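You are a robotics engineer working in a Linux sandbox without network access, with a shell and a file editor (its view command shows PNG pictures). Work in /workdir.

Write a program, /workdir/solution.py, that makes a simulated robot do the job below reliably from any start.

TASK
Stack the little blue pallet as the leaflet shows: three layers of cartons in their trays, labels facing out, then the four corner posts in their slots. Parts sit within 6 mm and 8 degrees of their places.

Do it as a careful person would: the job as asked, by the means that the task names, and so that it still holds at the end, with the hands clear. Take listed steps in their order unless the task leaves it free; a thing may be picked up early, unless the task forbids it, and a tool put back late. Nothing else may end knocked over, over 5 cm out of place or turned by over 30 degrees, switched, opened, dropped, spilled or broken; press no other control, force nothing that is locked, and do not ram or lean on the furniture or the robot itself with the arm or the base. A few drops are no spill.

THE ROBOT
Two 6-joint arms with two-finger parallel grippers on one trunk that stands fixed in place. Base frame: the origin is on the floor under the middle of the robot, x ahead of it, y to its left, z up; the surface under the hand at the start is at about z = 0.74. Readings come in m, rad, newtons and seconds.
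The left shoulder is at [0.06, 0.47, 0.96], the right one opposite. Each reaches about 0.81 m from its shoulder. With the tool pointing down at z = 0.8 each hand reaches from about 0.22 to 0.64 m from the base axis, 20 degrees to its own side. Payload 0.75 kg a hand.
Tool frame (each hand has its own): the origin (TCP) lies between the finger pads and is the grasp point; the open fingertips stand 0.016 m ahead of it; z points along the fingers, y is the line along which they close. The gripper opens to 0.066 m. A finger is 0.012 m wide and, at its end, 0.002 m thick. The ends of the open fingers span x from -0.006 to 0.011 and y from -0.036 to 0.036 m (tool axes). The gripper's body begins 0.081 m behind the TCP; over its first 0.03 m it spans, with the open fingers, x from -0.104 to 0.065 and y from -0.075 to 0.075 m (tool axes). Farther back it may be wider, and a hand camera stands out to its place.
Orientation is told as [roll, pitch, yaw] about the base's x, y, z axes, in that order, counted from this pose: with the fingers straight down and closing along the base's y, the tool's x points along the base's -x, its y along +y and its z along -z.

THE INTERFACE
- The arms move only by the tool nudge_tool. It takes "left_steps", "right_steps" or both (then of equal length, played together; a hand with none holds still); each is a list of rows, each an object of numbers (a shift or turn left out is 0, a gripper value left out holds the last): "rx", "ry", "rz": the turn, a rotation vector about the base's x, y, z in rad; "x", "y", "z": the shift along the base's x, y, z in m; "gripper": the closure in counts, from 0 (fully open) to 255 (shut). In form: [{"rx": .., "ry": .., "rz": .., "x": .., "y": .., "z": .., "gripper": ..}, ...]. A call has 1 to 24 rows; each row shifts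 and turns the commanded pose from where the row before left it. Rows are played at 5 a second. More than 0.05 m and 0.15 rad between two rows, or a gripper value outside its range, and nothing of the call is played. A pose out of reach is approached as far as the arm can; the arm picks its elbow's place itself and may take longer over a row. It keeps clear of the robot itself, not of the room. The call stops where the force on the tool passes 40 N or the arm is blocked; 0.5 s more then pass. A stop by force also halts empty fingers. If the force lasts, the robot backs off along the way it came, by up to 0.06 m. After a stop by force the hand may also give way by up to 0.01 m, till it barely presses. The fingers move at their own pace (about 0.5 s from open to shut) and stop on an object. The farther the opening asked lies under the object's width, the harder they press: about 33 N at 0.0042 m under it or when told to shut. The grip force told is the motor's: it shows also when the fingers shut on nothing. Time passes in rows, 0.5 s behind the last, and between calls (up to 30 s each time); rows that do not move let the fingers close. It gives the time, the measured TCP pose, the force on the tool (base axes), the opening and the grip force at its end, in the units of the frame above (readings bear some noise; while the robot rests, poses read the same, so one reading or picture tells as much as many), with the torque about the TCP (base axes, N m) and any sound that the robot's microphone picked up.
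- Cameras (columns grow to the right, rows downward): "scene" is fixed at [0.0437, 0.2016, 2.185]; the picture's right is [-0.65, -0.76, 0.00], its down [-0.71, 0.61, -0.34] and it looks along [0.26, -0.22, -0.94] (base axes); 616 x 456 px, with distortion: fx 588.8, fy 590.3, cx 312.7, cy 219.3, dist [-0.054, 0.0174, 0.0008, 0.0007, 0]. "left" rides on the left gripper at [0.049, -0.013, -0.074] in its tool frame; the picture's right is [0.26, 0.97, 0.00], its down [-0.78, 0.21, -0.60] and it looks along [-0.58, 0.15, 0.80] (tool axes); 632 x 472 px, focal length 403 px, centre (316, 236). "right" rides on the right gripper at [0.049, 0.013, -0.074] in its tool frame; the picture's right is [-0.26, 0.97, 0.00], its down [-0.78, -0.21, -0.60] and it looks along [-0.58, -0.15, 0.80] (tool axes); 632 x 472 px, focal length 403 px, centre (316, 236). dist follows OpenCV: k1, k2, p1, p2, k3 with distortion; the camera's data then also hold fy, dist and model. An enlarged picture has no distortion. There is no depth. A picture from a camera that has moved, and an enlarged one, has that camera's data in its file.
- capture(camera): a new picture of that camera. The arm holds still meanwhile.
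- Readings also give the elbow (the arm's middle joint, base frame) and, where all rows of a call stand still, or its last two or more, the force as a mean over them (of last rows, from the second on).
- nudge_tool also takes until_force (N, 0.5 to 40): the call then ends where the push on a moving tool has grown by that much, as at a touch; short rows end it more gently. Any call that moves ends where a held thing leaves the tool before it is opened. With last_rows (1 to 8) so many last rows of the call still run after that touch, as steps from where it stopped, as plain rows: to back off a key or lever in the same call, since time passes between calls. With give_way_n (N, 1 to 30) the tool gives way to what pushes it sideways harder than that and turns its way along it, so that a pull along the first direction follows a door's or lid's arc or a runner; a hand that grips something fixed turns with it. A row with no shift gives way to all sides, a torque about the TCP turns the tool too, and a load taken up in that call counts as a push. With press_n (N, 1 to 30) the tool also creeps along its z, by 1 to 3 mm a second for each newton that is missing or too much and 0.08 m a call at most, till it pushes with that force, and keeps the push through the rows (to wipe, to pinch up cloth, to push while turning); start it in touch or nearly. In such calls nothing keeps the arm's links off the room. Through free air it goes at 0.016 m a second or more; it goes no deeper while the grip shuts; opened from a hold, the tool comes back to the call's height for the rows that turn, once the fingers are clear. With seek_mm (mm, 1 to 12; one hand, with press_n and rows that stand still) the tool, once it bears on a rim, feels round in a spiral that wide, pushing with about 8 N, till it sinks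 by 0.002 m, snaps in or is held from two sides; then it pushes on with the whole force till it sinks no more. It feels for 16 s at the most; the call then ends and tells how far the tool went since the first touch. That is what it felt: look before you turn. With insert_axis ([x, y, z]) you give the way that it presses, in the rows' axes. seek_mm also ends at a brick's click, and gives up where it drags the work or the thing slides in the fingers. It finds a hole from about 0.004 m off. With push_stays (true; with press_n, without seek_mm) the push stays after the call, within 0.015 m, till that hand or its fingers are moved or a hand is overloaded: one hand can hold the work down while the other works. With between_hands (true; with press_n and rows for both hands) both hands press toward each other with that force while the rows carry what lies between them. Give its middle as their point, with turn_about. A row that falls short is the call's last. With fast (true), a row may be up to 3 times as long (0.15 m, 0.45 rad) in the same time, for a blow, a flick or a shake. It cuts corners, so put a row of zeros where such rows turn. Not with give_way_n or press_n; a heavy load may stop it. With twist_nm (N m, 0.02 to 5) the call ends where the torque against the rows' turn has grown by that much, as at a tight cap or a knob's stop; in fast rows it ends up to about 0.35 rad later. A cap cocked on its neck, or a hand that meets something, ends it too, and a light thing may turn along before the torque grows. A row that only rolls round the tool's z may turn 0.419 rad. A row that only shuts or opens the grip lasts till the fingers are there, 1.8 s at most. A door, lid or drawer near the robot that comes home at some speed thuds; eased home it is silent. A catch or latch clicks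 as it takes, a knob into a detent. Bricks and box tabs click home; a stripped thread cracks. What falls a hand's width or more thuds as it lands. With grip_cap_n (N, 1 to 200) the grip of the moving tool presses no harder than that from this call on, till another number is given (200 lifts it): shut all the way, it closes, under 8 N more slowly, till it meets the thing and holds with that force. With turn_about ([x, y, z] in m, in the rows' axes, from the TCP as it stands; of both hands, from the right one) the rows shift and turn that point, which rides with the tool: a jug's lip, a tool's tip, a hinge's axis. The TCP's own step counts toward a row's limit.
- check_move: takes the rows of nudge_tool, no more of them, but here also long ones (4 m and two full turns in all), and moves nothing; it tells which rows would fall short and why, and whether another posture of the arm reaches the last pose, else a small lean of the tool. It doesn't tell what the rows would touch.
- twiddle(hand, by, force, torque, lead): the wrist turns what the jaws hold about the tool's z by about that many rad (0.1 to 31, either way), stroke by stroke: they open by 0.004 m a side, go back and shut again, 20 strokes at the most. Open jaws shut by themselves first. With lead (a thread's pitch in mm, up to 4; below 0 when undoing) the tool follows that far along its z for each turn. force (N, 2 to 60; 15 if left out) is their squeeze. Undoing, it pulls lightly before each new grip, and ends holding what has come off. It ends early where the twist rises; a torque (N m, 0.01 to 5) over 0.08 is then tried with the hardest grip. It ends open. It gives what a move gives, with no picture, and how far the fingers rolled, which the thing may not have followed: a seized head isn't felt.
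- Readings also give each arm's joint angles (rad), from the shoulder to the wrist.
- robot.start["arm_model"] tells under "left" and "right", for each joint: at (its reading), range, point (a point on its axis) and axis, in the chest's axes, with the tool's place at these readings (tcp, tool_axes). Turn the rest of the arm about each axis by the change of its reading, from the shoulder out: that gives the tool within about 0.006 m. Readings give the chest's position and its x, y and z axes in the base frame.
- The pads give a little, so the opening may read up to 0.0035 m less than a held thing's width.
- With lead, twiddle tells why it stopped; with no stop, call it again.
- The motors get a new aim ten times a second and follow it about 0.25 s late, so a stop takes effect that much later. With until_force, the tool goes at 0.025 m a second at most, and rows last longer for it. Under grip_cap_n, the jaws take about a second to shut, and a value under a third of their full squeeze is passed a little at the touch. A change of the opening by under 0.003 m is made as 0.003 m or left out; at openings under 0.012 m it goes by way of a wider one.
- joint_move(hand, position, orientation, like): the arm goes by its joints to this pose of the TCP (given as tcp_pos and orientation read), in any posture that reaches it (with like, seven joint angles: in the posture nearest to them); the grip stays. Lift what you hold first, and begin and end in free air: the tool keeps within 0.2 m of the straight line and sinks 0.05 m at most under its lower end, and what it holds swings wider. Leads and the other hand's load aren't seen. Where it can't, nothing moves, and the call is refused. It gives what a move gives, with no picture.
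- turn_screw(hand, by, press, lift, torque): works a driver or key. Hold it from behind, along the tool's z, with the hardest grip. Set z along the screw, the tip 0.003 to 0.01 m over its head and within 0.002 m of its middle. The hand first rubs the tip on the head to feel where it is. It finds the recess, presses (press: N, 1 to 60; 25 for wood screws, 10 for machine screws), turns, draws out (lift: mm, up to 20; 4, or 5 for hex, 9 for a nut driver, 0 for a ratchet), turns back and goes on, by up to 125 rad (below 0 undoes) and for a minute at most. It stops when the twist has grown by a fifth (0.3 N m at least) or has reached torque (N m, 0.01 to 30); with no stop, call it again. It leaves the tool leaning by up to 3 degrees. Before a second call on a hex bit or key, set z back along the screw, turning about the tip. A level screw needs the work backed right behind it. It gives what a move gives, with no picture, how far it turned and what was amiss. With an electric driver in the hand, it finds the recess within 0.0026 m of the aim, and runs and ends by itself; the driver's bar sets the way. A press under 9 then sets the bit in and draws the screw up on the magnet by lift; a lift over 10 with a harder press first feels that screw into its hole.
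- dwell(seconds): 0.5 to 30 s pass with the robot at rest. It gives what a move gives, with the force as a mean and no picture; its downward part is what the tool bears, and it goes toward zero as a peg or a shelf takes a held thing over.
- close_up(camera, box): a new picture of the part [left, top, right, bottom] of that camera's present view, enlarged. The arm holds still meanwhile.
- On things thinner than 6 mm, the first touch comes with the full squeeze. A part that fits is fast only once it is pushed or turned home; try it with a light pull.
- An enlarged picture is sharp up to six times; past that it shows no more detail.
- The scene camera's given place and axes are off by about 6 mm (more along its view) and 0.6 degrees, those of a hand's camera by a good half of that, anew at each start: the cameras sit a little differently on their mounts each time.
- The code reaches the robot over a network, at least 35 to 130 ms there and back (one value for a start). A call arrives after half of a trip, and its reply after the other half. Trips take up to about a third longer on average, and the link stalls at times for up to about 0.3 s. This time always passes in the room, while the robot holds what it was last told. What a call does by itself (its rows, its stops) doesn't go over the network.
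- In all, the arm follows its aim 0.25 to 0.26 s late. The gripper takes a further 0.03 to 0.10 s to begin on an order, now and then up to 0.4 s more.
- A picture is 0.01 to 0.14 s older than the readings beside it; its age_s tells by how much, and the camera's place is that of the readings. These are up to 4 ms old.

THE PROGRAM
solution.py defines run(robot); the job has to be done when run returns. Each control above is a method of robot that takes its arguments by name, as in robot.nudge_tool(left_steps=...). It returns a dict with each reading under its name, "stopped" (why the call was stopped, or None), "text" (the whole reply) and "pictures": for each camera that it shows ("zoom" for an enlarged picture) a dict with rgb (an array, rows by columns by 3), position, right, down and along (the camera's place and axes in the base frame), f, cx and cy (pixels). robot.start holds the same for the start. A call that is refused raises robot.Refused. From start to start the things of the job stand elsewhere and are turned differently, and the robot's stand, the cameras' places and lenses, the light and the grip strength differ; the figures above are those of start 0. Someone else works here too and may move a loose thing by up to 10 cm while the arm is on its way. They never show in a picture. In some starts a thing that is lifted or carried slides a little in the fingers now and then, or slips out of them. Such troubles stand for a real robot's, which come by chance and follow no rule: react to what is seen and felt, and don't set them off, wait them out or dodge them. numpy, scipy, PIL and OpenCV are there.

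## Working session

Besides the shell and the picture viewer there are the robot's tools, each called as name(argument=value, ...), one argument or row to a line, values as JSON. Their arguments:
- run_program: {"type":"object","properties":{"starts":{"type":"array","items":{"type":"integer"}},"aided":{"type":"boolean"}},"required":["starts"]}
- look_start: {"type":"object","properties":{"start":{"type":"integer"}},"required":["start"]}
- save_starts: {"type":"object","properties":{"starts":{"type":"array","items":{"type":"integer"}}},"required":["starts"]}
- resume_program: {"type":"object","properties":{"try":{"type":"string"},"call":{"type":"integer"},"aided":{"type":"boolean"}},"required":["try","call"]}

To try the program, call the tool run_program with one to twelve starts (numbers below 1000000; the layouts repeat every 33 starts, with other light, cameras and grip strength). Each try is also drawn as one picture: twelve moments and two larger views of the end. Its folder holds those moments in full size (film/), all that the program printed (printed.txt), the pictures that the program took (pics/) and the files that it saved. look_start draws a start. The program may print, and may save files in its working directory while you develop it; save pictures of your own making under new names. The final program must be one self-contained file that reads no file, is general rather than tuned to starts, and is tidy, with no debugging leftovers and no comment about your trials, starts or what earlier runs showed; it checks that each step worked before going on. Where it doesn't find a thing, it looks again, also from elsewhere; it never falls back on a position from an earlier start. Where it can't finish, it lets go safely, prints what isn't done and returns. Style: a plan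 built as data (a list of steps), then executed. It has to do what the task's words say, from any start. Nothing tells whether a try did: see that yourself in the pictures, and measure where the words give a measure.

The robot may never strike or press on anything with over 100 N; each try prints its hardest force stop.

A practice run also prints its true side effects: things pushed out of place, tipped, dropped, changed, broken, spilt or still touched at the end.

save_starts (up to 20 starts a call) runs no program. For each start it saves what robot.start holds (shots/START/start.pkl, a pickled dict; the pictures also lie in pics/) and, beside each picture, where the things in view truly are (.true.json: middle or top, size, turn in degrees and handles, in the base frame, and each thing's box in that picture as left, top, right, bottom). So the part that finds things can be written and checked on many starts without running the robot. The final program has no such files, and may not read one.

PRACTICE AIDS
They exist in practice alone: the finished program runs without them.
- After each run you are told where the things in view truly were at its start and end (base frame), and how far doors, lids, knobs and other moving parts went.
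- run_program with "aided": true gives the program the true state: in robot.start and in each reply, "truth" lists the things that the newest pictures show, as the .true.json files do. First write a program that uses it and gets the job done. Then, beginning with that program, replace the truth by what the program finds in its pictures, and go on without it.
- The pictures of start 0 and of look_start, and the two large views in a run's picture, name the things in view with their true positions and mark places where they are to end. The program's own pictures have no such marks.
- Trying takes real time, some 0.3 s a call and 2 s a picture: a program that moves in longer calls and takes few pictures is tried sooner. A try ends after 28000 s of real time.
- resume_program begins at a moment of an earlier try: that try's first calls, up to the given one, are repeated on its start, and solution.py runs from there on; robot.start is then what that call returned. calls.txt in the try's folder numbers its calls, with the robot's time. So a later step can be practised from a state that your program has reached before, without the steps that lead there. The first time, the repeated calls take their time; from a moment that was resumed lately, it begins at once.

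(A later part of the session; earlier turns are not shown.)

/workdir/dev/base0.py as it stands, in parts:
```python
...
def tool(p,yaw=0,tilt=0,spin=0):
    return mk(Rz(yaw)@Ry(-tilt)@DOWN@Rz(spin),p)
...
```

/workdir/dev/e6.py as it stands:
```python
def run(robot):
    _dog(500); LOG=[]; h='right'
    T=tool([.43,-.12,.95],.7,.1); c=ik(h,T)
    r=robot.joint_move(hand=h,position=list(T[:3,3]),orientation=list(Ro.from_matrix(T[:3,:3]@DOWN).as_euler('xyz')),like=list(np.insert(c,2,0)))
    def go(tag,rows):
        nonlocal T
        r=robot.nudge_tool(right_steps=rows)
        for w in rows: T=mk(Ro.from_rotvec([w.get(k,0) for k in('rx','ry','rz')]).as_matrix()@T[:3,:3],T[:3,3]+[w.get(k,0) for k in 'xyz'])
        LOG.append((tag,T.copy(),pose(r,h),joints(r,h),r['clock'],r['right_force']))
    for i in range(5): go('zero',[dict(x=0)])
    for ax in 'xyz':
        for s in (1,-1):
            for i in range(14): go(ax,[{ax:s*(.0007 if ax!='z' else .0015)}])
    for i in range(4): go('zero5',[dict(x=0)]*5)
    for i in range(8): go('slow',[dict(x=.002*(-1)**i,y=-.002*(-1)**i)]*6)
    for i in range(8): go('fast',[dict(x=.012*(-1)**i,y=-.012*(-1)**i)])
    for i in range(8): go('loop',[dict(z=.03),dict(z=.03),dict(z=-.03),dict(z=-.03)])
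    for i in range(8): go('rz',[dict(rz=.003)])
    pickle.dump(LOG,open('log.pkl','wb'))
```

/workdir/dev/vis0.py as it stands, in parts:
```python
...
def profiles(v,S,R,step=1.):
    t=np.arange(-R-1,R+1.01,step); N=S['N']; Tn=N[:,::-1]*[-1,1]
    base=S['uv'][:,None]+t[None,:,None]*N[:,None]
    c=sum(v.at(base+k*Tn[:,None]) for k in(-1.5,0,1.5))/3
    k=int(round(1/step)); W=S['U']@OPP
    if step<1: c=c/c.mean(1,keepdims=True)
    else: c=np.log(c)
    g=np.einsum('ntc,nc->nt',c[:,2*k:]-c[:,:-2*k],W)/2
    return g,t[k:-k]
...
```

View /workdir/tmp/t1.png

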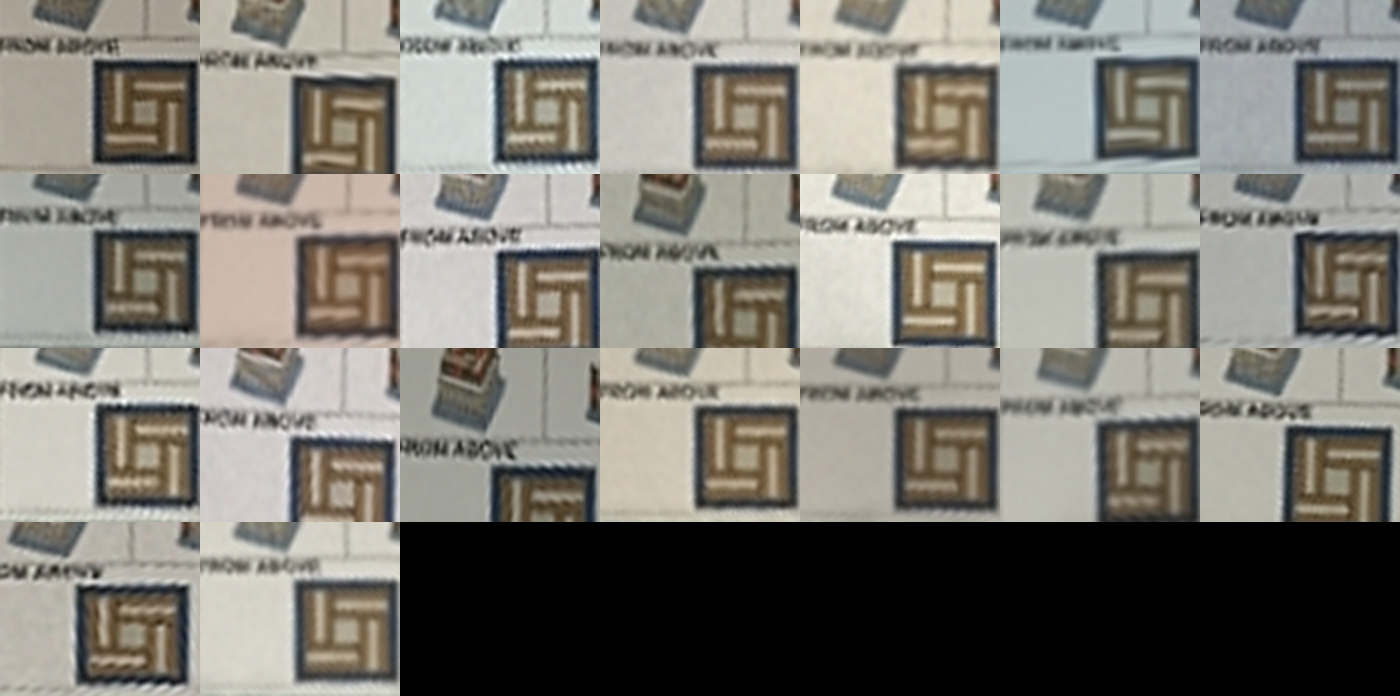

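View /workdir/tmp/t2.png

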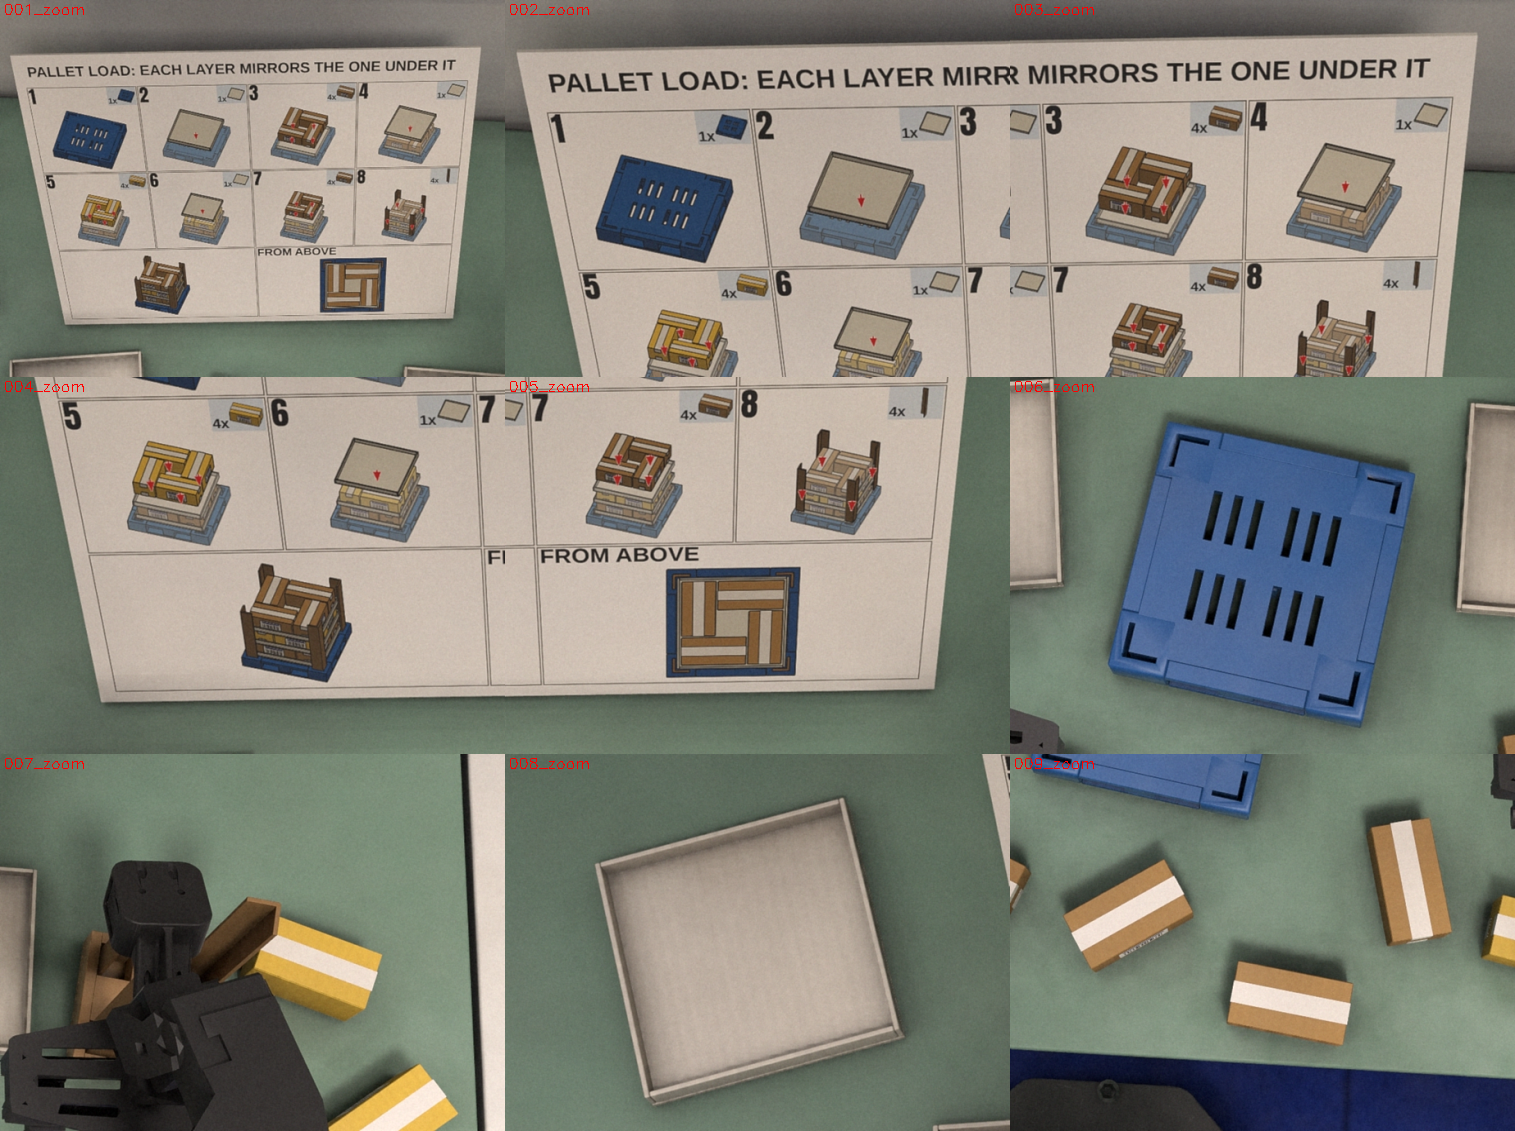

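```bash
mkdir -p /workdir/src; cd /workdir
cat > src/01_geometry.py <<'E'
"""Stack the model pallet: three trays of four cartons each, then the four corner posts.

One running estimate holds the joint offsets of both arms, the mounts of the cameras and the pose
of every part. Each picture corrects it by matching the edges of known shapes, and every move is
planned and checked against it. The job itself is a list of steps, built in `make_plan`.
"""
import itertools
from collections import namedtuple

import cv2
import numpy as np
from scipy.linalg import eigh
from scipy.spatial.transform import Rotation

MM = 0.001
DEG = np.pi / 180
QUARTER = np.pi / 2
X, Y, Z = range(3)
TABLE = 0.74
MAT = ((0.26, 0.93), (-0.60, 0.60))


class Setback(Exception):
    """A step went wrong in a way that another attempt may put right."""


class GiveUp(Exception):
    """The job cannot be finished."""


# ---------------------------------------------------------------- frames (4 x 4, or stacks of them)

inverse = np.linalg.inv
norm = np.linalg.norm


def turn(axis, angle):
    angle = np.asarray(angle, float)
    frame = np.zeros(angle.shape + (4, 4)) + np.eye(4)
    i, j = (axis + 1) % 3, (axis + 2) % 3
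    frame[..., i, i] = frame[..., j, j] = np.cos(angle)
    frame[..., j, i] = np.sin(angle)
    frame[..., i, j] = -np.sin(angle)
    return frame


def shift(x=0.0, y=0.0, z=0.0):
    frame = np.zeros(np.broadcast(x, y, z).shape + (4, 4)) + np.eye(4)
    frame[..., 0, 3], frame[..., 1, 3], frame[..., 2, 3] = x, y, z
    return frame


def compose(rotation, position):
    frame = shift(*position)
    frame[:3, :3] = rotation
    return frame


def displace(twist):
    return compose(Rotation.from_rotvec(twist[3:]).as_matrix(), twist[:3])


def twist_of(frame):
    return np.r_[frame[:3, 3], Rotation.from_matrix(frame[:3, :3]).as_rotvec()]


def adjoint(frame):
    """Turns a twist in the frame's own axes into one about the origin of its parent."""
    rotation = frame[:3, :3]
    lever = np.cross(frame[:3, 3], rotation.T).T
    return np.block([[rotation, lever], [np.zeros((3, 3)), rotation]])


def carry(frame, points):
    return points @ np.swapaxes(frame[..., :3, :3], -1, -2) + frame[..., None, :3, 3]


def heading(frame):
    return np.arctan2(frame[1, 0] - frame[0, 1], frame[0, 0] + frame[1, 1])


def lean(frame):
    return np.arccos(np.clip(frame[2, 2], -1, 1))


def upright(x, y, yaw, z=TABLE):
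    return shift(x, y, z) @ turn(Z, yaw)


def flattened(frame):
    return upright(frame[0, 3], frame[1, 3], heading(frame))


def apart(a, b):
    """Distance between two frames, seen from above."""
    return norm(a[..., :2, 3] - b[..., :2, 3], axis=-1)


def wrap(angle, period=2 * np.pi):
    return (angle + period / 2) % period - period / 2


def grid(*axes):
    return np.array(list(itertools.product(*axes)), float)


def between(a, b, count):
    """Frames along the straight way from a to b, without a itself."""
    spin = twist_of(inverse(a) @ b)
    return np.array([a @ displace(spin * k / count) for k in range(1, count + 1)])


# ---------------------------------------------------------------- the arms

DOWN = np.diag([-1.0, 1.0, -1.0, 1.0])
HANDS = {"left": -1, "right": 1}
SHOULDERS = {"left": shift(0.06, 0.47, 0.96), "right": shift(0.06, -0.47, 0.96)}
JOINTS = ((Z, shift()), (Y, shift()), (Y, shift(0.05955, 0, 0.3)), (Z, shift(z=0.3)), (Y, shift()), (Z, shift()))
HAND_LENGTH = 0.1998
UPPER_ARM, ELBOW_BEND, FOREARM = np.hypot(0.05955, 0.3), np.arctan2(0.05955, 0.3), 0.3
JOINT_LOW = np.array([-1.9, -1.6, 0.3, -2.2, 0.2, -2.95])
JOINT_HIGH = np.array([1.9, 1.18, 2.7, 2.2, 2.1, 2.95])
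REACH = 0.594
FINGERTIP = np.array([6.0, 0.0, 15.5]) * MM
WIDE_OPEN = 66 * MM


def link_frames(hand, joints):
    """The frame after each joint, then that of the tool."""
    frames = [SHOULDERS[hand]]
    for i, (axis, link) in enumerate(JOINTS):
        frames.append(frames[-1] @ link @ turn(axis, joints[..., i] * (HANDS[hand] if axis == Z else 1)))
    return frames[1:] + [frames[-1] @ shift(z=HAND_LENGTH)]


def tool_pose(hand, joints):
    return link_frames(hand, joints)[-1]


def solve_joints(hand, tool):
    """Joint angles with the elbow up, and how far the wrist then is from the shoulder."""
    sign = HANDS[hand]
    wrist = tool[..., :3, 3] - HAND_LENGTH * tool[..., :3, 2] - SHOULDERS[hand][:3, 3]
    span = norm(wrist, axis=-1)
    bend = np.arccos(np.clip((span ** 2 - UPPER_ARM ** 2 - FOREARM ** 2) / (2 * UPPER_ARM * FOREARM), -1, 1))
    waist = np.arctan2(wrist[..., 1], wrist[..., 0])
    shoulder = (np.arctan2(norm(wrist[..., :2], axis=-1), wrist[..., 2]) - ELBOW_BEND
                - np.arctan2(FOREARM * np.sin(bend), UPPER_ARM + FOREARM * np.cos(bend)))
    elbow = bend + ELBOW_BEND
    rest = turn(Y, -shoulder - elbow) @ turn(Z, -waist) @ tool
    joints = [sign * waist, shoulder, elbow, sign * np.arctan2(rest[..., 1, 2], rest[..., 0, 2]),
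              np.arccos(np.clip(rest[..., 2, 2], -1, 1)), sign * np.arctan2(rest[..., 2, 1], -rest[..., 2, 0])]
    return np.stack(joints, -1), span


def fingers_at(point, yaw, tilt=0.0, skew=0.0):
    """The tool with its fingertips at a point: tilt is about the closing line, skew across it."""
    return shift(*point) @ turn(Z, yaw) @ turn(X, skew) @ turn(Y, -tilt) @ DOWN @ shift(*-FINGERTIP)


def camera_mount(hand):
    sign = HANDS[hand]
    axes = np.array([[-0.2561 * sign, 0.9666, 0], [-0.7757, -0.2055 * sign, -0.5967],
                     [-0.5768, -0.1528 * sign, 0.8025]]).T
    return compose(Rotation.from_matrix(axes).as_matrix(), (0.0486, 0.013 * sign, -0.0736))


def finger_points(opening):
    """Points on the edges of both fingers, as an array (finger, point, xyz) in the tool frame."""
    z = np.array([15.5, 9, 2, -5, -13, -22, -35, -44, -58, -75])
    stations = [-75, -55, -44, -35, 15.5]
    xs = np.interp(z, stations, [-28, -28, -25, -21, 1]), np.interp(z, stations, [27, 28, 29, 19, 11])
    ys = np.interp(z, stations, [5, 5, 4.5, 4, 0]), np.interp(z, stations, [26, 26, 24, 22, 2])
    finger = np.vstack([np.c_[x, y, z] for x in xs for y in ys]) * MM + [0, opening / 2, 0]
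    return np.array([finger, finger * [1, -1, 1]])


def hand_balls(hand):
    """Balls (xyz, radius) that cover the gripper's body and its cameras, in the tool frame."""
    rail = grid((-14, 14), np.linspace(-64, 64, 7), (-95,), (18,))
    housing = grid((-8,), (0,), (-125, -160, -200), (42,))
    block = grid((-70, -98), (-10, 10), (-105, -128), (21,))
    camera = [(52, 13 * HANDS[hand], -85, 18), (32, 8 * HANDS[hand], -100, 16)]
    return np.vstack([rail, housing, block, camera]) * MM
E
cat > src/02_shapes.py <<'E'


# ---------------------------------------------------------------- the parts (mm, origin under the middle)

PAINTS = {"mat": (125, 155, 130), "blue": (80, 125, 190), "hole": (25, 30, 35), "board": (225, 215, 200),
          "brown": (205, 155, 95), "yellow": (225, 190, 75), "tape": (245, 240, 235), "wood": (165, 115, 65)}
LOG_PAINTS = {name: np.log(np.array(rgb) + 12.0) for name, rgb in PAINTS.items()}
DECK, TRAY_FLOOR, CARTON_HEIGHT, POST_LENGTH, POST_FOOT = 30.0, 2.0, 40.0, 170.0, 5.0


class Shape:
    """Painted boxes, the edges to look for, and probes: groups of points whose colour gives it away."""

    def __init__(self, symmetry, mount=shift()):
        self.symmetry, self.mount = symmetry, mount
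        self.low, self.high, self.paint = np.zeros((0, 3)), np.zeros((0, 3)), np.zeros((0, 3))
        self.solid, self.edges, self.probes = np.zeros(0, bool), np.zeros((0, 2, 3)), []

    def box(self, corner, opposite, paint, edges="all", solid=True):
        low, high = np.minimum(corner, opposite) * MM, np.maximum(corner, opposite) * MM
        self.low, self.high = np.vstack([self.low, low]), np.vstack([self.high, high])
        self.paint, self.solid = np.vstack([self.paint, LOG_PAINTS[paint]]), np.append(self.solid, solid)
        for a, b in itertools.combinations(grid(*zip(low, high)), 2):
            if np.count_nonzero(a != b) == 1 and (edges == "all" or edges == "top" and a[Z] == high[Z]):
                self.edges = np.concatenate([self.edges, carry(self.mount, np.array([a, b]))[None]])

    def probe(self, colour, points, copies=1, present=True):
        for k in range(copies):
            frame = turn(Z, 2 * np.pi * k / copies) @ self.mount
            self.probes.append((colour, present, carry(frame, points * MM)))

    def outline(self, spacing=0.02):
        """Points along the edges of the solid boxes."""
        points = []
        for low, high in zip(self.low[self.solid], self.high[self.solid]):
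            axes = [np.linspace(a, b, int(np.ceil((b - a) / spacing)) + 1) for a, b in zip(low, high)]
            points += [p for p in grid(*axes) if np.count_nonzero((p == low) | (p == high)) >= 2]
        return carry(self.mount, np.array(points))

    def corners(self):
        return carry(self.mount, grid(*zip(self.low.min(0), self.high.max(0))))


def pallet_shape():
    shape = Shape(4)
    shape.box((-84, -84, 0), (84, 84, DECK), "blue", "top")
    holes = [((x - 3, 10), (x + 3, 44)) for x in (12, 26, 40)]
    holes += [((53.4, 72.4), (76.6, 76.6)), ((72.4, 53.4), (76.6, 76.6))]
    for (a, b), mirror in itertools.product(holes, grid((-1, 1), (-1, 1))):
        shape.box((*a * mirror, DECK - 1), (*b * mirror, DECK + 0.02), "hole", "top", solid=False)
    shape.probe("blue", grid(np.linspace(-76, 76, 7), (80,), (DECK,)), copies=4)
    shape.probe("blue", grid(np.linspace(-76, 76, 7), (99,), (DECK / 2,)), copies=4, present=False)
    return shape


def tray_shape():
    shape = Shape(4)
    shape.box((-70.5, -70.5, 0), (70.5, 70.5, TRAY_FLOOR), "board", None)
    for side in (-1, 1):
        shape.box((-70.5, 68 * side, 0), (70.5, 70.5 * side, 14), "board")
        shape.box((68 * side, -70.5, 0), (70.5 * side, 70.5, 14), "board")
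    lowest_inside = (shape.edges[:, :, Z].max(1) == 0) & (np.abs(shape.edges[:, :, :2]).max(1).min(1) < 70 * MM)
    shape.edges = shape.edges[~lowest_inside]
    shape.probe("white", grid((10, 40, 64), (25, 64), (8,)), copies=4)
    shape.probe("white", grid(np.linspace(-64, 64, 7), (81,), (7,)), copies=4, present=False)
    return shape


def carton_shape(colour):
    shape = Shape(2)
    shape.box((-41.8, -21.8, 0), (41.8, 21.8, CARTON_HEIGHT - 0.1), colour)
    shape.box((-42.3, -7.5, 28), (42.3, 7.5, CARTON_HEIGHT), "tape", solid=False)
    shape.probe("white", grid((8, 18, 28, 38), (-3, 3), (CARTON_HEIGHT,)), copies=2)
    for side in (-15, 15):
        shape.probe(colour, grid((8, 18, 28, 38), (side,), (CARTON_HEIGHT,)), copies=2)
    return shape


def post_shape():
    """The origin is at the foot's outer corner; the legs run along -x and -y."""
    shape = Shape(1)
    shape.box((-22, -3, 0), (0, 0, POST_LENGTH), "wood")
    shape.box((-3, -22, 0), (0, 0, POST_LENGTH), "wood")
    return shape


def rack_shape():
    shape = Shape(4)
    shape.box((-50, -50, 0), (50, 50, 27.5), "wood")
    shape.probe("brown", grid((0, 22, 45), (10, 45), (27.5,)), copies=4)
    shape.probe("brown", np.vstack([grid((31,), (40,), (70, 110, 160)), grid((40,), (31,), (70, 110, 160))]), 4)
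    ring = grid(np.linspace(-45, 45, 4), (-62, 62), (14,))
    shape.probe("brown", np.vstack([ring, ring[:, [1, 0, 2]]]), present=False)
    return shape


def leaflet_shape():
    """The origin is under the middle of the lower edge; the sheet leans back along +x."""
    shape = Shape(1, turn(Y, 30 * DEG))
    shape.box((0, -210, 2), (3, 210, 299), "board")
    shape.edges = shape.edges[shape.edges[:, :, Z].min(1) < 0.1]
    for side in (-1, 1):
        for present, margin in ((True, -7), (False, 12)):
            shape.probe("white", grid((0,), side * np.linspace(20, 200, 6), (2 - margin,)), present=present)
            shape.probe("white", grid((0,), (side * (210 + margin),), np.linspace(15, 120, 5)), present=present)
    return shape


SHAPES = {"pallet": pallet_shape(), "tray": tray_shape(), "brown": carton_shape("brown"),
          "yellow": carton_shape("yellow"), "post": post_shape(), "rack": rack_shape(), "leaflet": leaflet_shape()}
OUTLINES = {kind: shape.outline() for kind, shape in SHAPES.items()}
CARTONS = ("brown", "yellow")
INVENTORY = {"pallet": 1, "leaflet": 1, "rack": 1, "tray": 3, "yellow": 4, "brown": 8}


def cast(origin, rays, scene):
    """Depth and expected log colour of what the rays meet in a scene of (shape, pose) pairs."""
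    depth = np.where(rays[:, Z] < -1e-6, (TABLE - 1e-4 - origin[Z]) / np.minimum(rays[:, Z], -1e-6), 9.0)
    colour = np.tile(LOG_PAINTS["mat"], (len(rays), 1))
    for shape, pose in scene:
        pose = pose @ shape.mount
        start, along = (origin - pose[:3, 3]) @ pose[:3, :3], rays @ pose[:3, :3] + 1e-12
        bounds = (shape.low.min(0) - start) / along, (shape.high.max(0) - start) / along
        near = np.nonzero(np.minimum(*bounds).max(1) < np.maximum(*bounds).min(1))[0]
        if len(near) == 0:
            continue
        slabs = (shape.low - start) / along[near, None], (shape.high - start) / along[near, None]
        entries = np.minimum(*slabs)
        entry = entries.max(2)
        entry[(entry >= np.maximum(*slabs).min(2)) | (entry <= 0)] = np.inf
        box, rows = entry.argmin(1), np.arange(len(near))
        axis = entries[rows, box].argmax(1)
        facing_up = np.clip(-np.sign(along[near, axis]) * pose[Z, axis], 0, 1)
        hit = entry[rows, box] < depth[near]
        depth[near[hit]] = entry[rows, box][hit]
        colour[near[hit]] = (shape.paint[box] + 0.45 * (facing_up[:, None] - 1))[hit]
    return depth, colour


class Obstacles:
    """The solid boxes of a scene, for measuring clearances."""

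    def __init__(self, scene, table=True):
        frames, halves = ([shift(0.5, 0, TABLE - 0.5)], [(2.0, 2.0, 0.5)]) if table else ([], [])
        for shape, pose in scene:
            for low, high in zip(shape.low[shape.solid], shape.high[shape.solid]):
                frames.append(pose @ shape.mount @ shift(*(low + high) / 2))
                halves.append((high - low) / 2)
        self.frames, self.halves = np.reshape(frames, (-1, 4, 4)), np.reshape(halves, (-1, 3))

    def clearance(self, points, radii=0.0, limit=0.05):
        """Least distance from each set of balls (..., ball, xyz) to any box, up to a limit."""
        least = np.full(points.shape[:-1], limit)
        radii = np.broadcast_to(radii, least.shape)
        for frame, half in zip(self.frames, self.halves):
            extent = np.abs(frame[:3, :3]) @ half + limit
            near = (np.abs(points - frame[:3, 3]) - extent).max(-1) < radii
            if near.any():
                beyond = np.abs((points[near] - frame[:3, 3]) @ frame[:3, :3]) - half
                distance = norm(np.maximum(beyond, 0), axis=-1) + np.minimum(beyond.max(-1), 0)
                least[near] = np.minimum(least[near], distance - radii[near])
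        return least.min(-1)
E
cat > src/03_belief.py <<'E'


# ---------------------------------------------------------------- the estimate

def doubt(across, up, tip, yaw):
    """Standard deviations of a pose, from mm and degrees."""
    return np.array([across * MM, across * MM, up * MM, tip * DEG, tip * DEG, yaw * DEG])


class Belief:
    """An iterated Kalman filter over poses, six numbers to a node."""

    def __init__(self):
        self.nodes, self.covariance = [], np.zeros((0, 0))

    def add(self, node):
        self.nodes.append(node)
        self.covariance = np.pad(self.covariance, (0, 6))
        return slice(len(self.covariance) - 6, len(self.covariance))

    def sensitivity(self, camera, body):
        """How the body seems to move, in its own axes, with each number of the estimate."""
        return adjoint(inverse(body.pose())) @ (body.jacobian() - camera.jacobian())

    def spread(self, camera, body):
        sensitivity = self.sensitivity(camera, body)
        return sensitivity @ self.covariance @ sensitivity.T

    def update(self, camera, body, seen, information, pull):
        """Takes in a body's pose in the camera frame, with the weight and pull of the edges there."""
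        total = np.zeros(len(self.covariance))
        for _ in range(3):
            sensitivity = self.sensitivity(camera, body)
            miss = twist_of(inverse(body.pose()) @ camera.pose() @ seen) + sensitivity @ total
            shared = self.covariance @ sensitivity.T
            gain = shared @ inverse(np.eye(6) + information @ sensitivity @ shared)
            step = gain @ (information @ miss + pull) - total
            total += step
            for node in self.nodes:
                node.correct(step[node.slot])
        self.covariance -= gain @ information @ shared.T
        self.covariance = (self.covariance + self.covariance.T) / 2


class Node:
    """An uncertain pose, given in the frame of its parent (None: the base frame)."""

    def __init__(self, belief, parent, local, deviation):
        self.belief, self.slot = belief, belief.add(self)
        self.attach(parent, local, deviation)

    def attach(self, parent, local, deviation):
        self.parent, self.local = parent, local
        self.belief.covariance[self.slot, :] = self.belief.covariance[:, self.slot] = 0
        self.loosen(deviation)

    def loosen(self, deviation):
        self.belief.covariance[self.slot, self.slot] += np.diag(np.square(deviation))

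    def pose(self):
        return self.local if self.parent is None else self.parent.pose() @ self.local

    def own_twists(self):
        return adjoint(self.pose())

    def jacobian(self):
        jacobian = np.zeros((6, len(self.belief.covariance))) if self.parent is None else self.parent.jacobian()
        jacobian[:, self.slot] = self.own_twists()
        return jacobian

    def correct(self, step):
        if step.any():
            self.local = self.local @ displace(step)


class Body(Node):
    """A part. For a carton, `label` is the evidence that its label is on the +y side rather than -y."""

    def __init__(self, belief, kind, parent, local, deviation):
        super().__init__(belief, parent, local, deviation)
        self.kind, self.label, self.lost, self.misses = kind, 0.0, False, 0

    @property
    def shape(self):
        return SHAPES[self.kind]

    def centre(self):
        return carry(self.pose(), self.shape.corners()).mean(0)

    def nearest_twin(self, pose):
        """Of the poses that look like this one, that which is turned least from the body's own."""
        period = 2 * np.pi / self.shape.symmetry
        twist = heading(inverse(self.pose()) @ pose)
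        return pose @ turn(Z, wrap(twist, period) - twist)
E
cat > src/04_vision.py <<'E'


# ---------------------------------------------------------------- pictures

OPPONENT = np.array([[1 / 3, 1 / 3, 1 / 3], [2.0, -2.0, 0.0], [1.2, 1.2, -2.4]])
CHROMA = np.array([[1.0, -1.0, 0.0], [0.5, 0.5, -1.0], [1 / 3, 1 / 3, 1 / 3]])
Samples = namedtuple("Samples", "points tangents contrast strength weight length")
Match = namedtuple("Match", "pose information pull share support length surprise")


def camera_pose(picture):
    axes = np.array([picture["right"], picture["down"], picture["along"]]).T
    return compose(Rotation.from_matrix(axes).as_matrix(), picture["position"])


def convincing(match):
    return match is not None and match.share > 0.55 and match.support > 0.2 and match.length > 0.04


class View:
    """One undistorted picture, taken by a camera that is a node of the estimate."""

    def __init__(self, picture, camera):
        self.camera, self.rgb = camera, np.asarray(picture["rgb"])
        self.focal, self.middle = picture["f"], np.array([picture["cx"], picture["cy"]]) - 0.5
        self.size = np.array(self.rgb.shape[1::-1])
        self.light = cv2.GaussianBlur((self.rgb.astype(np.float32) + 12) ** 2, (0, 0), 0.6)
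        self.hidden = np.zeros(self.rgb.shape[:2], np.uint8)
        self.random = np.random.default_rng(0)
        self.tints = self.colours = None

    def project(self, points):
        local = carry(inverse(self.camera.pose()), points)
        return self.middle + self.focal * local[..., :2] / np.maximum(local[..., 2:], 1e-3), local[..., 2]

    def rays(self, pixels):
        return np.c_[(pixels - self.middle) / self.focal, np.ones(len(pixels))] @ self.camera.pose()[:3, :3].T

    def lookup(self, image, pixels):
        index = np.clip(np.rint(pixels), 0, self.size - 1).astype(int)
        return image[index[..., 1], index[..., 0]]

    def shows(self, pixels):
        inside = ((pixels > 3) & (pixels < self.size - 4)).all(-1)
        return inside & (self.lookup(self.hidden, pixels) == 0)

    def in_sight(self, points, scene):
        pixels, depth = self.project(points)
        met = cast(self.camera.pose()[:3, 3], self.rays(pixels), scene)[0]
        return self.shows(pixels) & (met > depth - 3 * MM)

    def hide_hull(self, points, margin):
        pixels, depth = self.project(points)
        hull = cv2.convexHull(np.clip(pixels[depth > 0.004], -9000, 9000).astype(np.int32))
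        cv2.fillConvexPoly(self.hidden, hull, 1)
        cv2.polylines(self.hidden, [hull], True, 1, 2 * margin)

    def hide_balls(self, points, radii):
        for pixel, depth, radius in zip(*self.project(points), radii):
            if depth > 0.05 and np.abs(pixel).max() < 5000:
                cv2.circle(self.hidden, (int(pixel[0]), int(pixel[1])), int(self.focal * radius / depth), 1, -1)

    # Edges

    def edge_samples(self, shape, pose, others):
        """Points on those edges of a shape that should show, with the contrast expected across them."""
        ends = self.project(carry(pose, shape.edges.reshape(-1, 3)))[0].reshape(-1, 2, 2)
        lengths = np.minimum(norm(ends[:, 1] - ends[:, 0], axis=1), 600)
        counts = (lengths / max(6.0, lengths.sum() / 600)).astype(int)
        if counts.sum() < 8:
            return None
        edge = np.repeat(np.arange(len(counts)), counts)
        part = (np.arange(len(edge)) - (np.cumsum(counts) - counts)[edge] + 0.5) / counts[edge]
        span = shape.edges[edge, 1] - shape.edges[edge, 0]
        points, tangents = shape.edges[edge, 0] + part[:, None] * span, span / norm(span, axis=1, keepdims=True)
        pixels, normals, _, depth = self.linearise(points, tangents, pose)
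        rays = self.rays(np.vstack([pixels + 0.3 * normals, pixels - 0.3 * normals]))
        met, colour = cast(self.camera.pose()[:3, 3], rays, others + [(shape, pose)])
        contrast = np.subtract(*np.split(colour @ OPPONENT.T, 2))
        strength = norm(contrast, axis=1)
        keep = (self.shows(pixels) & (depth > 0.02) & (strength > 0.15)
                & (np.abs(np.minimum(*np.split(met, 2)) - depth) < MM + 0.006 * depth))
        if keep.sum() < 8:
            return None
        bias = 0.3 ** 2 + (0.25 * MM * self.focal / depth[keep]) ** 2
        weight = 1 / (0.4 ** 2 + bias * np.bincount(edge[keep])[edge[keep]] / 2)
        return Samples(points[keep], tangents[keep], contrast[keep] / strength[keep, None], strength[keep],
                       weight, (norm(span, axis=1) / counts[edge])[keep])

    def linearise(self, points, tangents, pose):
        """Pixels and normals of edge points, and their travel along the normal for a twist of the body."""
        relative = inverse(self.camera.pose()) @ pose
        local, along = carry(relative, points), tangents @ relative[:3, :3].T
        depth = np.maximum(local[:, 2:], 1e-3)
        slope = local[:, :2] / depth
        direction = along[:, :2] - slope * along[:, 2:]
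        normals = direction[:, ::-1] * [1, -1] / (norm(direction, axis=1, keepdims=True) + 1e-9)
        push = (np.c_[normals, -(normals * slope).sum(1)] * self.focal / depth) @ relative[:3, :3]
        return self.middle + self.focal * slope, normals, np.c_[push, np.cross(points, push)], local[:, 2]

    def gradients(self, samples, pixels, normals, reach, step):
        """The expected kind of contrast at offsets from -reach to reach across each edge point."""
        offsets = np.arange(-reach - 1, reach + 1.01, step)
        line = pixels[:, None] + offsets[None, :, None] * normals[:, None]
        light = 0
        for aside in (-1.5, 0, 1.5):
            at = (line + aside * normals[:, None, ::-1] * [-1, 1]).astype(np.float32)
            light = light + cv2.remap(self.light, at, None, cv2.INTER_LINEAR, borderMode=cv2.BORDER_REPLICATE)
        light = light / light.mean(1, keepdims=True) if step < 1 else np.log(light)
        gap = round(2 / step)
        return np.einsum("ntc,nc->nt", light[:, gap:] - light[:, :-gap], samples.contrast @ OPPONENT) / 2

    def search(self, samples, pose, spread, reach):
        """The twist within a spread that lays most edge points on edges, by the cross-entropy method."""
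        pixels, normals, travel, _ = self.linearise(samples.points, samples.tangents, pose)
        slope = self.gradients(samples, pixels, normals, reach, 1)
        score = np.clip(slope / (np.abs(slope) + 0.15 * samples.strength[:, None] + 0.03), 0, 1).astype(np.float32)
        slack = 1 + 2 * (reach // 25)
        score = cv2.GaussianBlur(cv2.dilate(score, np.ones((1, slack))), (0, 1), 0.6 + reach / 30)
        score *= (np.sqrt(samples.weight) / np.sqrt(samples.weight).sum())[:, None]
        best, root, prior, rows = np.zeros(6), np.linalg.cholesky(spread) * 1.2, inverse(spread), np.arange(len(score))
        for _ in range(5):
            twists = best + np.vstack([np.zeros(6), self.random.standard_normal((60 * reach + 200, 6)) @ root.T])
            columns = np.clip(np.rint(twists @ travel.T).astype(int) + reach, 0, 2 * reach)
            merit = 80 * score[rows, columns].sum(1) - 0.5 * (twists @ prior * twists).sum(1)
            elite = twists[np.argsort(-merit)[:25]]
            best, root = elite[0], np.linalg.cholesky(0.7 * np.cov(elite.T) + 1e-4 * spread)
        return best

    def match(self, shape, expected, spread, others, guess=None, max_reach=60):
        """Fits a shape near its expected pose or, within the same spread, near a rough guess."""
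        pose, scope = expected, spread
        if guess is not None:
            sight = carry(inverse(guess), self.camera.pose()[None, :3, 3])[0]
            weight = np.diag([1, 1, 1, 0, 0, (5 * MM / (6 * DEG)) ** 2]) / (5 * MM) ** 2
            weight[:3, :3] -= np.outer(sight, sight) / (norm(sight) * 5 * MM) ** 2
            scope = inverse(inverse(spread) + weight)
            away = twist_of(inverse(guess) @ expected)
            pose = guess @ displace(away - scope @ weight @ away)
        for _ in range(3):
            samples = self.edge_samples(shape, pose, others)
            if samples is None:
                return None
            travel = self.linearise(samples.points, samples.tangents, pose)[2]
            reach = int(3 * np.sqrt(np.percentile((travel @ scope * travel).sum(1), 90)))
            if reach > 1.5 * max_reach:
                return None
            if reach <= 3:
                break
            pose = pose @ displace(self.search(samples, pose, scope, min(reach, max_reach)))
            scope = inverse(inverse(scope) + travel.T @ travel / len(travel) / (reach / 14) ** 2)
        return self.refine(shape, pose, expected, inverse(spread), samples, others)

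    def refine(self, shape, pose, expected, prior, samples, others):
        for reach in (4, 3, 2.5):
            if reach == 3:
                samples = self.edge_samples(shape, pose, others) or samples
            pixels, normals, travel, depth = self.linearise(samples.points, samples.tangents, pose)
            slope = self.gradients(samples, pixels, normals, reach, 0.5)
            peak, rows = np.clip(slope.argmax(1), 1, slope.shape[1] - 2), np.arange(len(slope))
            before, top, after = (slope[rows, peak + k] for k in (-1, 0, 1))
            fraction = np.clip(0.5 * (before - after) / np.minimum(before - 2 * top + after, -1e-6), -1, 1)
            offset = (peak + fraction) / 2 - reach
            found = (top > 0.04 + 0.05 * samples.strength) & (np.abs(offset) < reach - 0.5)
            slack = np.hypot(0.6, 0.25 * MM * self.focal / depth)
            away, step = twist_of(inverse(expected) @ pose), np.zeros(6)
            for _ in range(5):
                weighted = travel.T * (found * samples.weight / (1 + ((offset - travel @ step) / slack) ** 2))
                step = np.linalg.solve(weighted @ travel + prior, weighted @ offset - prior @ away)
            pose = pose @ displace(step)
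        rest = offset - travel @ step
        agree = found & (np.abs(rest) < 2 * slack)
        floor = np.diag(doubt(1, 1, 1, 1) ** -2)
        held, possible = ((travel.T * samples.weight * chosen) @ travel + floor for chosen in (agree, 1))
        share = (np.sqrt(samples.weight) * agree).sum() / np.sqrt(samples.weight).sum()
        return Match(pose, weighted @ travel, weighted @ rest, share, eigh(held, possible, eigvals_only=True)[0],
                     samples.length.sum(), (away + step) @ prior @ (away + step))

    # Colours

    def mat_tint(self):
        """The commonest colour where the mat should be, as red-green, yellow-blue and brightness."""
        pixels = self.project(grid(np.arange(0.28, 0.7, 0.006), np.arange(-0.55, 0.55, 0.006), (TABLE,)))[0]
        light = self.lookup(self.light, pixels[self.shows(pixels)])
        tints = np.log(light[light.max(1) > 60 ** 2]) / 2 @ CHROMA.T
        tints = tints[np.abs(tints[:, 1] - np.median(tints[:, 1])) < 0.15]
        return np.median(tints[tints[:, 0] < np.percentile(tints[:, 0], 10) + 0.08], axis=0)

    def classify(self, mat):
        self.tints = np.log(self.light) / 2 @ CHROMA.T - mat
        red, yellow, bright = np.moveaxis(self.tints, -1, 0)
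        glare = self.rgb.min(2) > 225
        card = (yellow > 0.23) & (red > 0.15) & ~glare
        lemon = red - 0.2 < 0.35 * yellow
        self.colours = {"white": glare | (red > 0.1) & (np.abs(yellow - 0.02) < 0.2) & (bright > -0.45),
                        "brown": card & ~lemon, "yellow": card & lemon, "blue": (yellow < -0.28) & (red < 0.1),
                        "mat": (np.abs(red) < 0.1) & (np.abs(yellow) < 0.2)}

    def probe_scores(self, probes, poses):
        shares, seen = [], 0
        for colour, present, points in probes:
            pixels = self.project(carry(poses, points))[0]
            shown = self.shows(pixels)
            hits = shown & (self.lookup(self.colours[colour], pixels) == present)
            shares.append((hits.sum(1) + 0.3) / (shown.sum(1) + 0.5))
            seen = seen + shown.mean(1) / len(probes)
        return np.where(seen > 0.6, 0.7 * np.mean(shares, 0) + 0.3 * np.min(shares, 0), 0)

    def detect(self, kind, area=MAT, least=0.72):
        """Rough poses of everything on the table that has the colours of this kind, best first."""
        shape = SHAPES[kind]
        pitch = 4 * MM if kind in CARTONS else 6 * MM
        places = grid(*(np.arange(low, high, pitch) for low, high in area), (TABLE,))
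        colour, _, points = shape.probes[0]
        hub = np.array([0, 0, points[:, Z].mean()])
        crowd = cv2.blur(self.colours[colour].astype(np.float32), (9, 9))
        ring = hub + carry(turn(Z, np.arange(4) * QUARTER), (points.mean(0) - hub)[None])[:, 0] * (kind == "pallet")
        pixels = self.project(places[:, None] + ring)[0]
        places = places[(self.shows(pixels) & (self.lookup(crowd, pixels) > 0.2)).sum(1) >= 2]
        yaws = np.arange(-21, 22, 3) if kind == "leaflet" else np.arange(0, 360 / shape.symmetry, 7.5)
        found = []
        for yaw in yaws * DEG:
            poses = upright(places[:, X], places[:, Y], yaw)
            poses = poses[self.probe_scores(shape.probes[:1] + shape.probes[-1:], poses) > 0.3]
            found += [pair for pair in zip(self.probe_scores(shape.probes, poses), poses) if pair[0] > least]
        chosen = []
        for _, pose in sorted(found, key=lambda pair: -pair[0]):
            if all(apart(pose, other) > 0.04 for other in chosen):
                chosen.append(pose)
        return chosen

    def label_evidence(self, pose, scene):
        """Positive if the label shows on the +y side of a carton or is missing from its -y side."""
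        eye = carry(inverse(pose), self.camera.pose()[None, :3, 3])[0] - [0, 0, 20 * MM]
        side = np.sign(eye[Y])
        facing = (abs(eye[Y]) - 22 * MM) / norm(eye)
        height = facing * 24 * MM * self.focal / norm(eye)
        if facing < 0.2 or height < 5:
            return 0.0
        yellows = []
        for along in (np.linspace(-15, 15, 7), (-35, -31, -27, 27, 31, 35)):
            points = carry(pose, grid(along, (22 * side,), (13, 18, 23, 28)) * MM)
            points = points[self.in_sight(points, scene)]
            if len(points) < 9:
                return 0.0
            yellows.append(np.median(self.lookup(self.tints[..., 1], self.project(points)[0])))
        middle, flank = yellows
        if flank < 0.25 or 0.55 < middle / flank < 0.8:
            return 0.0
        return side * min(height / 10, 2.0) * (1 if middle / flank < 0.8 else -1)
E
cat > tmp/a.py <<'E'
import pickle,glob,time
for f in sorted(glob.glob('src/0[1-4]*.py')): exec(open(f).read())
e=[];cams=[]
for s in range(33):
    st=pickle.load(open(f'shots/{s}/start.pkl','rb'))
    for h in HANDS:
        q=np.delete(st[h+'_joint angles'],2); T=tool_pose(h,q); e.append(norm(T[:3,3]-st[h+'_tcp_pos']))
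        assert np.abs(solve_joints(h,T)[0]-q).max()<1e-6
        e.append(norm(twist_of(inverse(T@camera_mount(h))@camera_pose(st['pictures'][h]))[:3]))
    cams.append(st['pictures']['scene']['position'])
print(np.max(e[::2]),np.max(e[1::2])); print(np.round(cams,2).tolist())
print({k:(len(v.edges),len(OUTLINES[k])) for k,v in SHAPES.items()})
E
python tmp/a.py
```

```text
0.0009376722082483196 0.002124283596532644
[[0.04, 0.2, 2.18], [0.22, -0.12, 1.93], [-0.25, -0.79, 1.76], [0.06, 0.2, 2.23], [0.03, 0.11, 2.27], [0.25, 0.14, 1.94], [0.19, 0.12, 1.94], [0.14, -0.09, 1.9], [0.12, 0.06, 1.9], [0.26, -0.18, 1.92], [0.09, 0.06, 1.87], [-0.12, -0.08, 2.27], [0.25, -0.13, 1.94], [0.26, 0.31, 1.88], [0.16, -0.27, 1.88], [0.27, -0.01, 1.92], [0.08, -0.36, 2.19], [-0.05, 0.17, 2.21], [0.12, -0.47, 1.78], [0.05, -0.45, 2.2], [-0.14, -0.9, 2.34], [0.1, -0.02, 2.26], [0.24, 0.1, 1.87], [0.05, 0.47, 2.21], [0.09, 0.1, 2.2], [0.19, 0.07, 1.92], [0.19, -0.03, 1.96], [0.01, 0.35, 2.2], [0.12, -0.23, 1.91], [0.19, -0.13, 1.96], [-0.25, -0.73, 1.85], [0.22, -0.03, 1.94], [0.15, 0.17, 2.26]]
{'pallet': (84, 76), 'tray': (44, 208), 'brown': (24, 36), 'yellow': (24, 36), 'post': (24, 88), 'rack': (12, 44), 'leaflet': (8, 144)}
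```

```bash
cd /workdir; cat > tmp/a.py <<'E'
import pickle,glob,time
for f in sorted(glob.glob('src/0[1-4]*.py')): exec(open(f).read())
np.set_printoptions(precision=2,suppress=True,linewidth=220,formatter={'float':lambda x:'%5.2f'%x})
def pose(r,h): return compose(Rotation.from_euler('xyz',r[h+'_orientation']).as_matrix(),r[h+'_tcp_pos'])@DOWN
for h in HANDS:
  e=[]
  for s in range(33):
    st=pickle.load(open(f'shots/{s}/start.pkl','rb'))
    e.append(twist_of(inverse(pose(st,h))@camera_pose(st['pictures'][h])@inverse(camera_mount(h)))/doubt(1,1,1,1))
  print(h,np.mean(e,0),np.std(e,0)); print(np.array(e)[:6])
for n,r in pickle.load(open('runs/008_start7/log.pkl','rb')):
    for c,p in r['pictures'].items():
        h={'g':'left','z':'left','r':'right'}.get(n[0])
        if h: print(n,h,twist_of(inverse(pose(r['read'],h))@camera_pose(p)@inverse(camera_mount(h)))/doubt(1,1,1,1))
E
python tmp/a.py
```

```text
left [-0.05  0.12 -0.03 -0.01 -0.00 -0.00] [ 0.28  0.21  0.25  0.06  0.05  0.06]
[[-0.19 -0.15 -0.09 -0.03  0.00 -0.02]
 [-0.20  0.05 -0.08  0.04  0.02 -0.01]
 [-0.08  0.09 -0.44  0.02 -0.05  0.08]
 [-0.06  0.20 -0.02  0.00 -0.08 -0.01]
 [-0.09  0.59 -0.38 -0.13 -0.14 -0.09]
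 [-0.07  0.11  0.17  0.05  0.12 -0.04]]
right [ 0.15  0.02 -0.04 -0.01 -0.00  0.00] [ 0.71  0.60  0.29  0.05  0.05  0.07]
[[ 0.70  0.54  0.03 -0.01  0.01 -0.04]
 [ 0.50  0.40 -0.15 -0.01  0.02  0.02]
 [ 0.53 -0.84 -0.24 -0.01  0.01  0.10]
 [ 0.65  0.63 -0.13 -0.04 -0.07 -0.02]
 [ 0.07 -0.60 -0.19 -0.11 -0.03 -0.11]
 [-0.58  0.15 -0.16 -0.01  0.07  0.03]]
g00 left [-0.05 -0.16 -0.47 -0.02 -0.04  0.02]
z00 left [ 0.01 -0.14 -0.56 -0.03 -0.04  0.01]
r00 right [ 0.00 -0.92  0.13  0.05 -0.11  0.04]
g0255 left [ 0.03  0.03 -0.43 -0.02 -0.04  0.02]
z0255 left [ 0.05 -0.05 -0.29 -0.02 -0.04  0.02]
r0255 right [-0.24 -0.92 -0.13 -0.03  0.01  0.02]
g10 left [ 0.23  0.14 -0.43 -0.10 -0.05  0.02]
z10 left [ 0.23  0.15 -0.43 -0.11 -0.06  0.03]
r10 right [ 0.84 -0.42 -0.52  0.03 -0.03  0.01]
g1255 left [ 0.04 -0.02 -0.57  0.02  0.04  0.06]
z1255 left [-0.05 -0.01 -0.63  0.01  0.03  0.06]
r1255 right [ 0.63 -0.64 -0.13 -0.01  0.06 -0.01]
```

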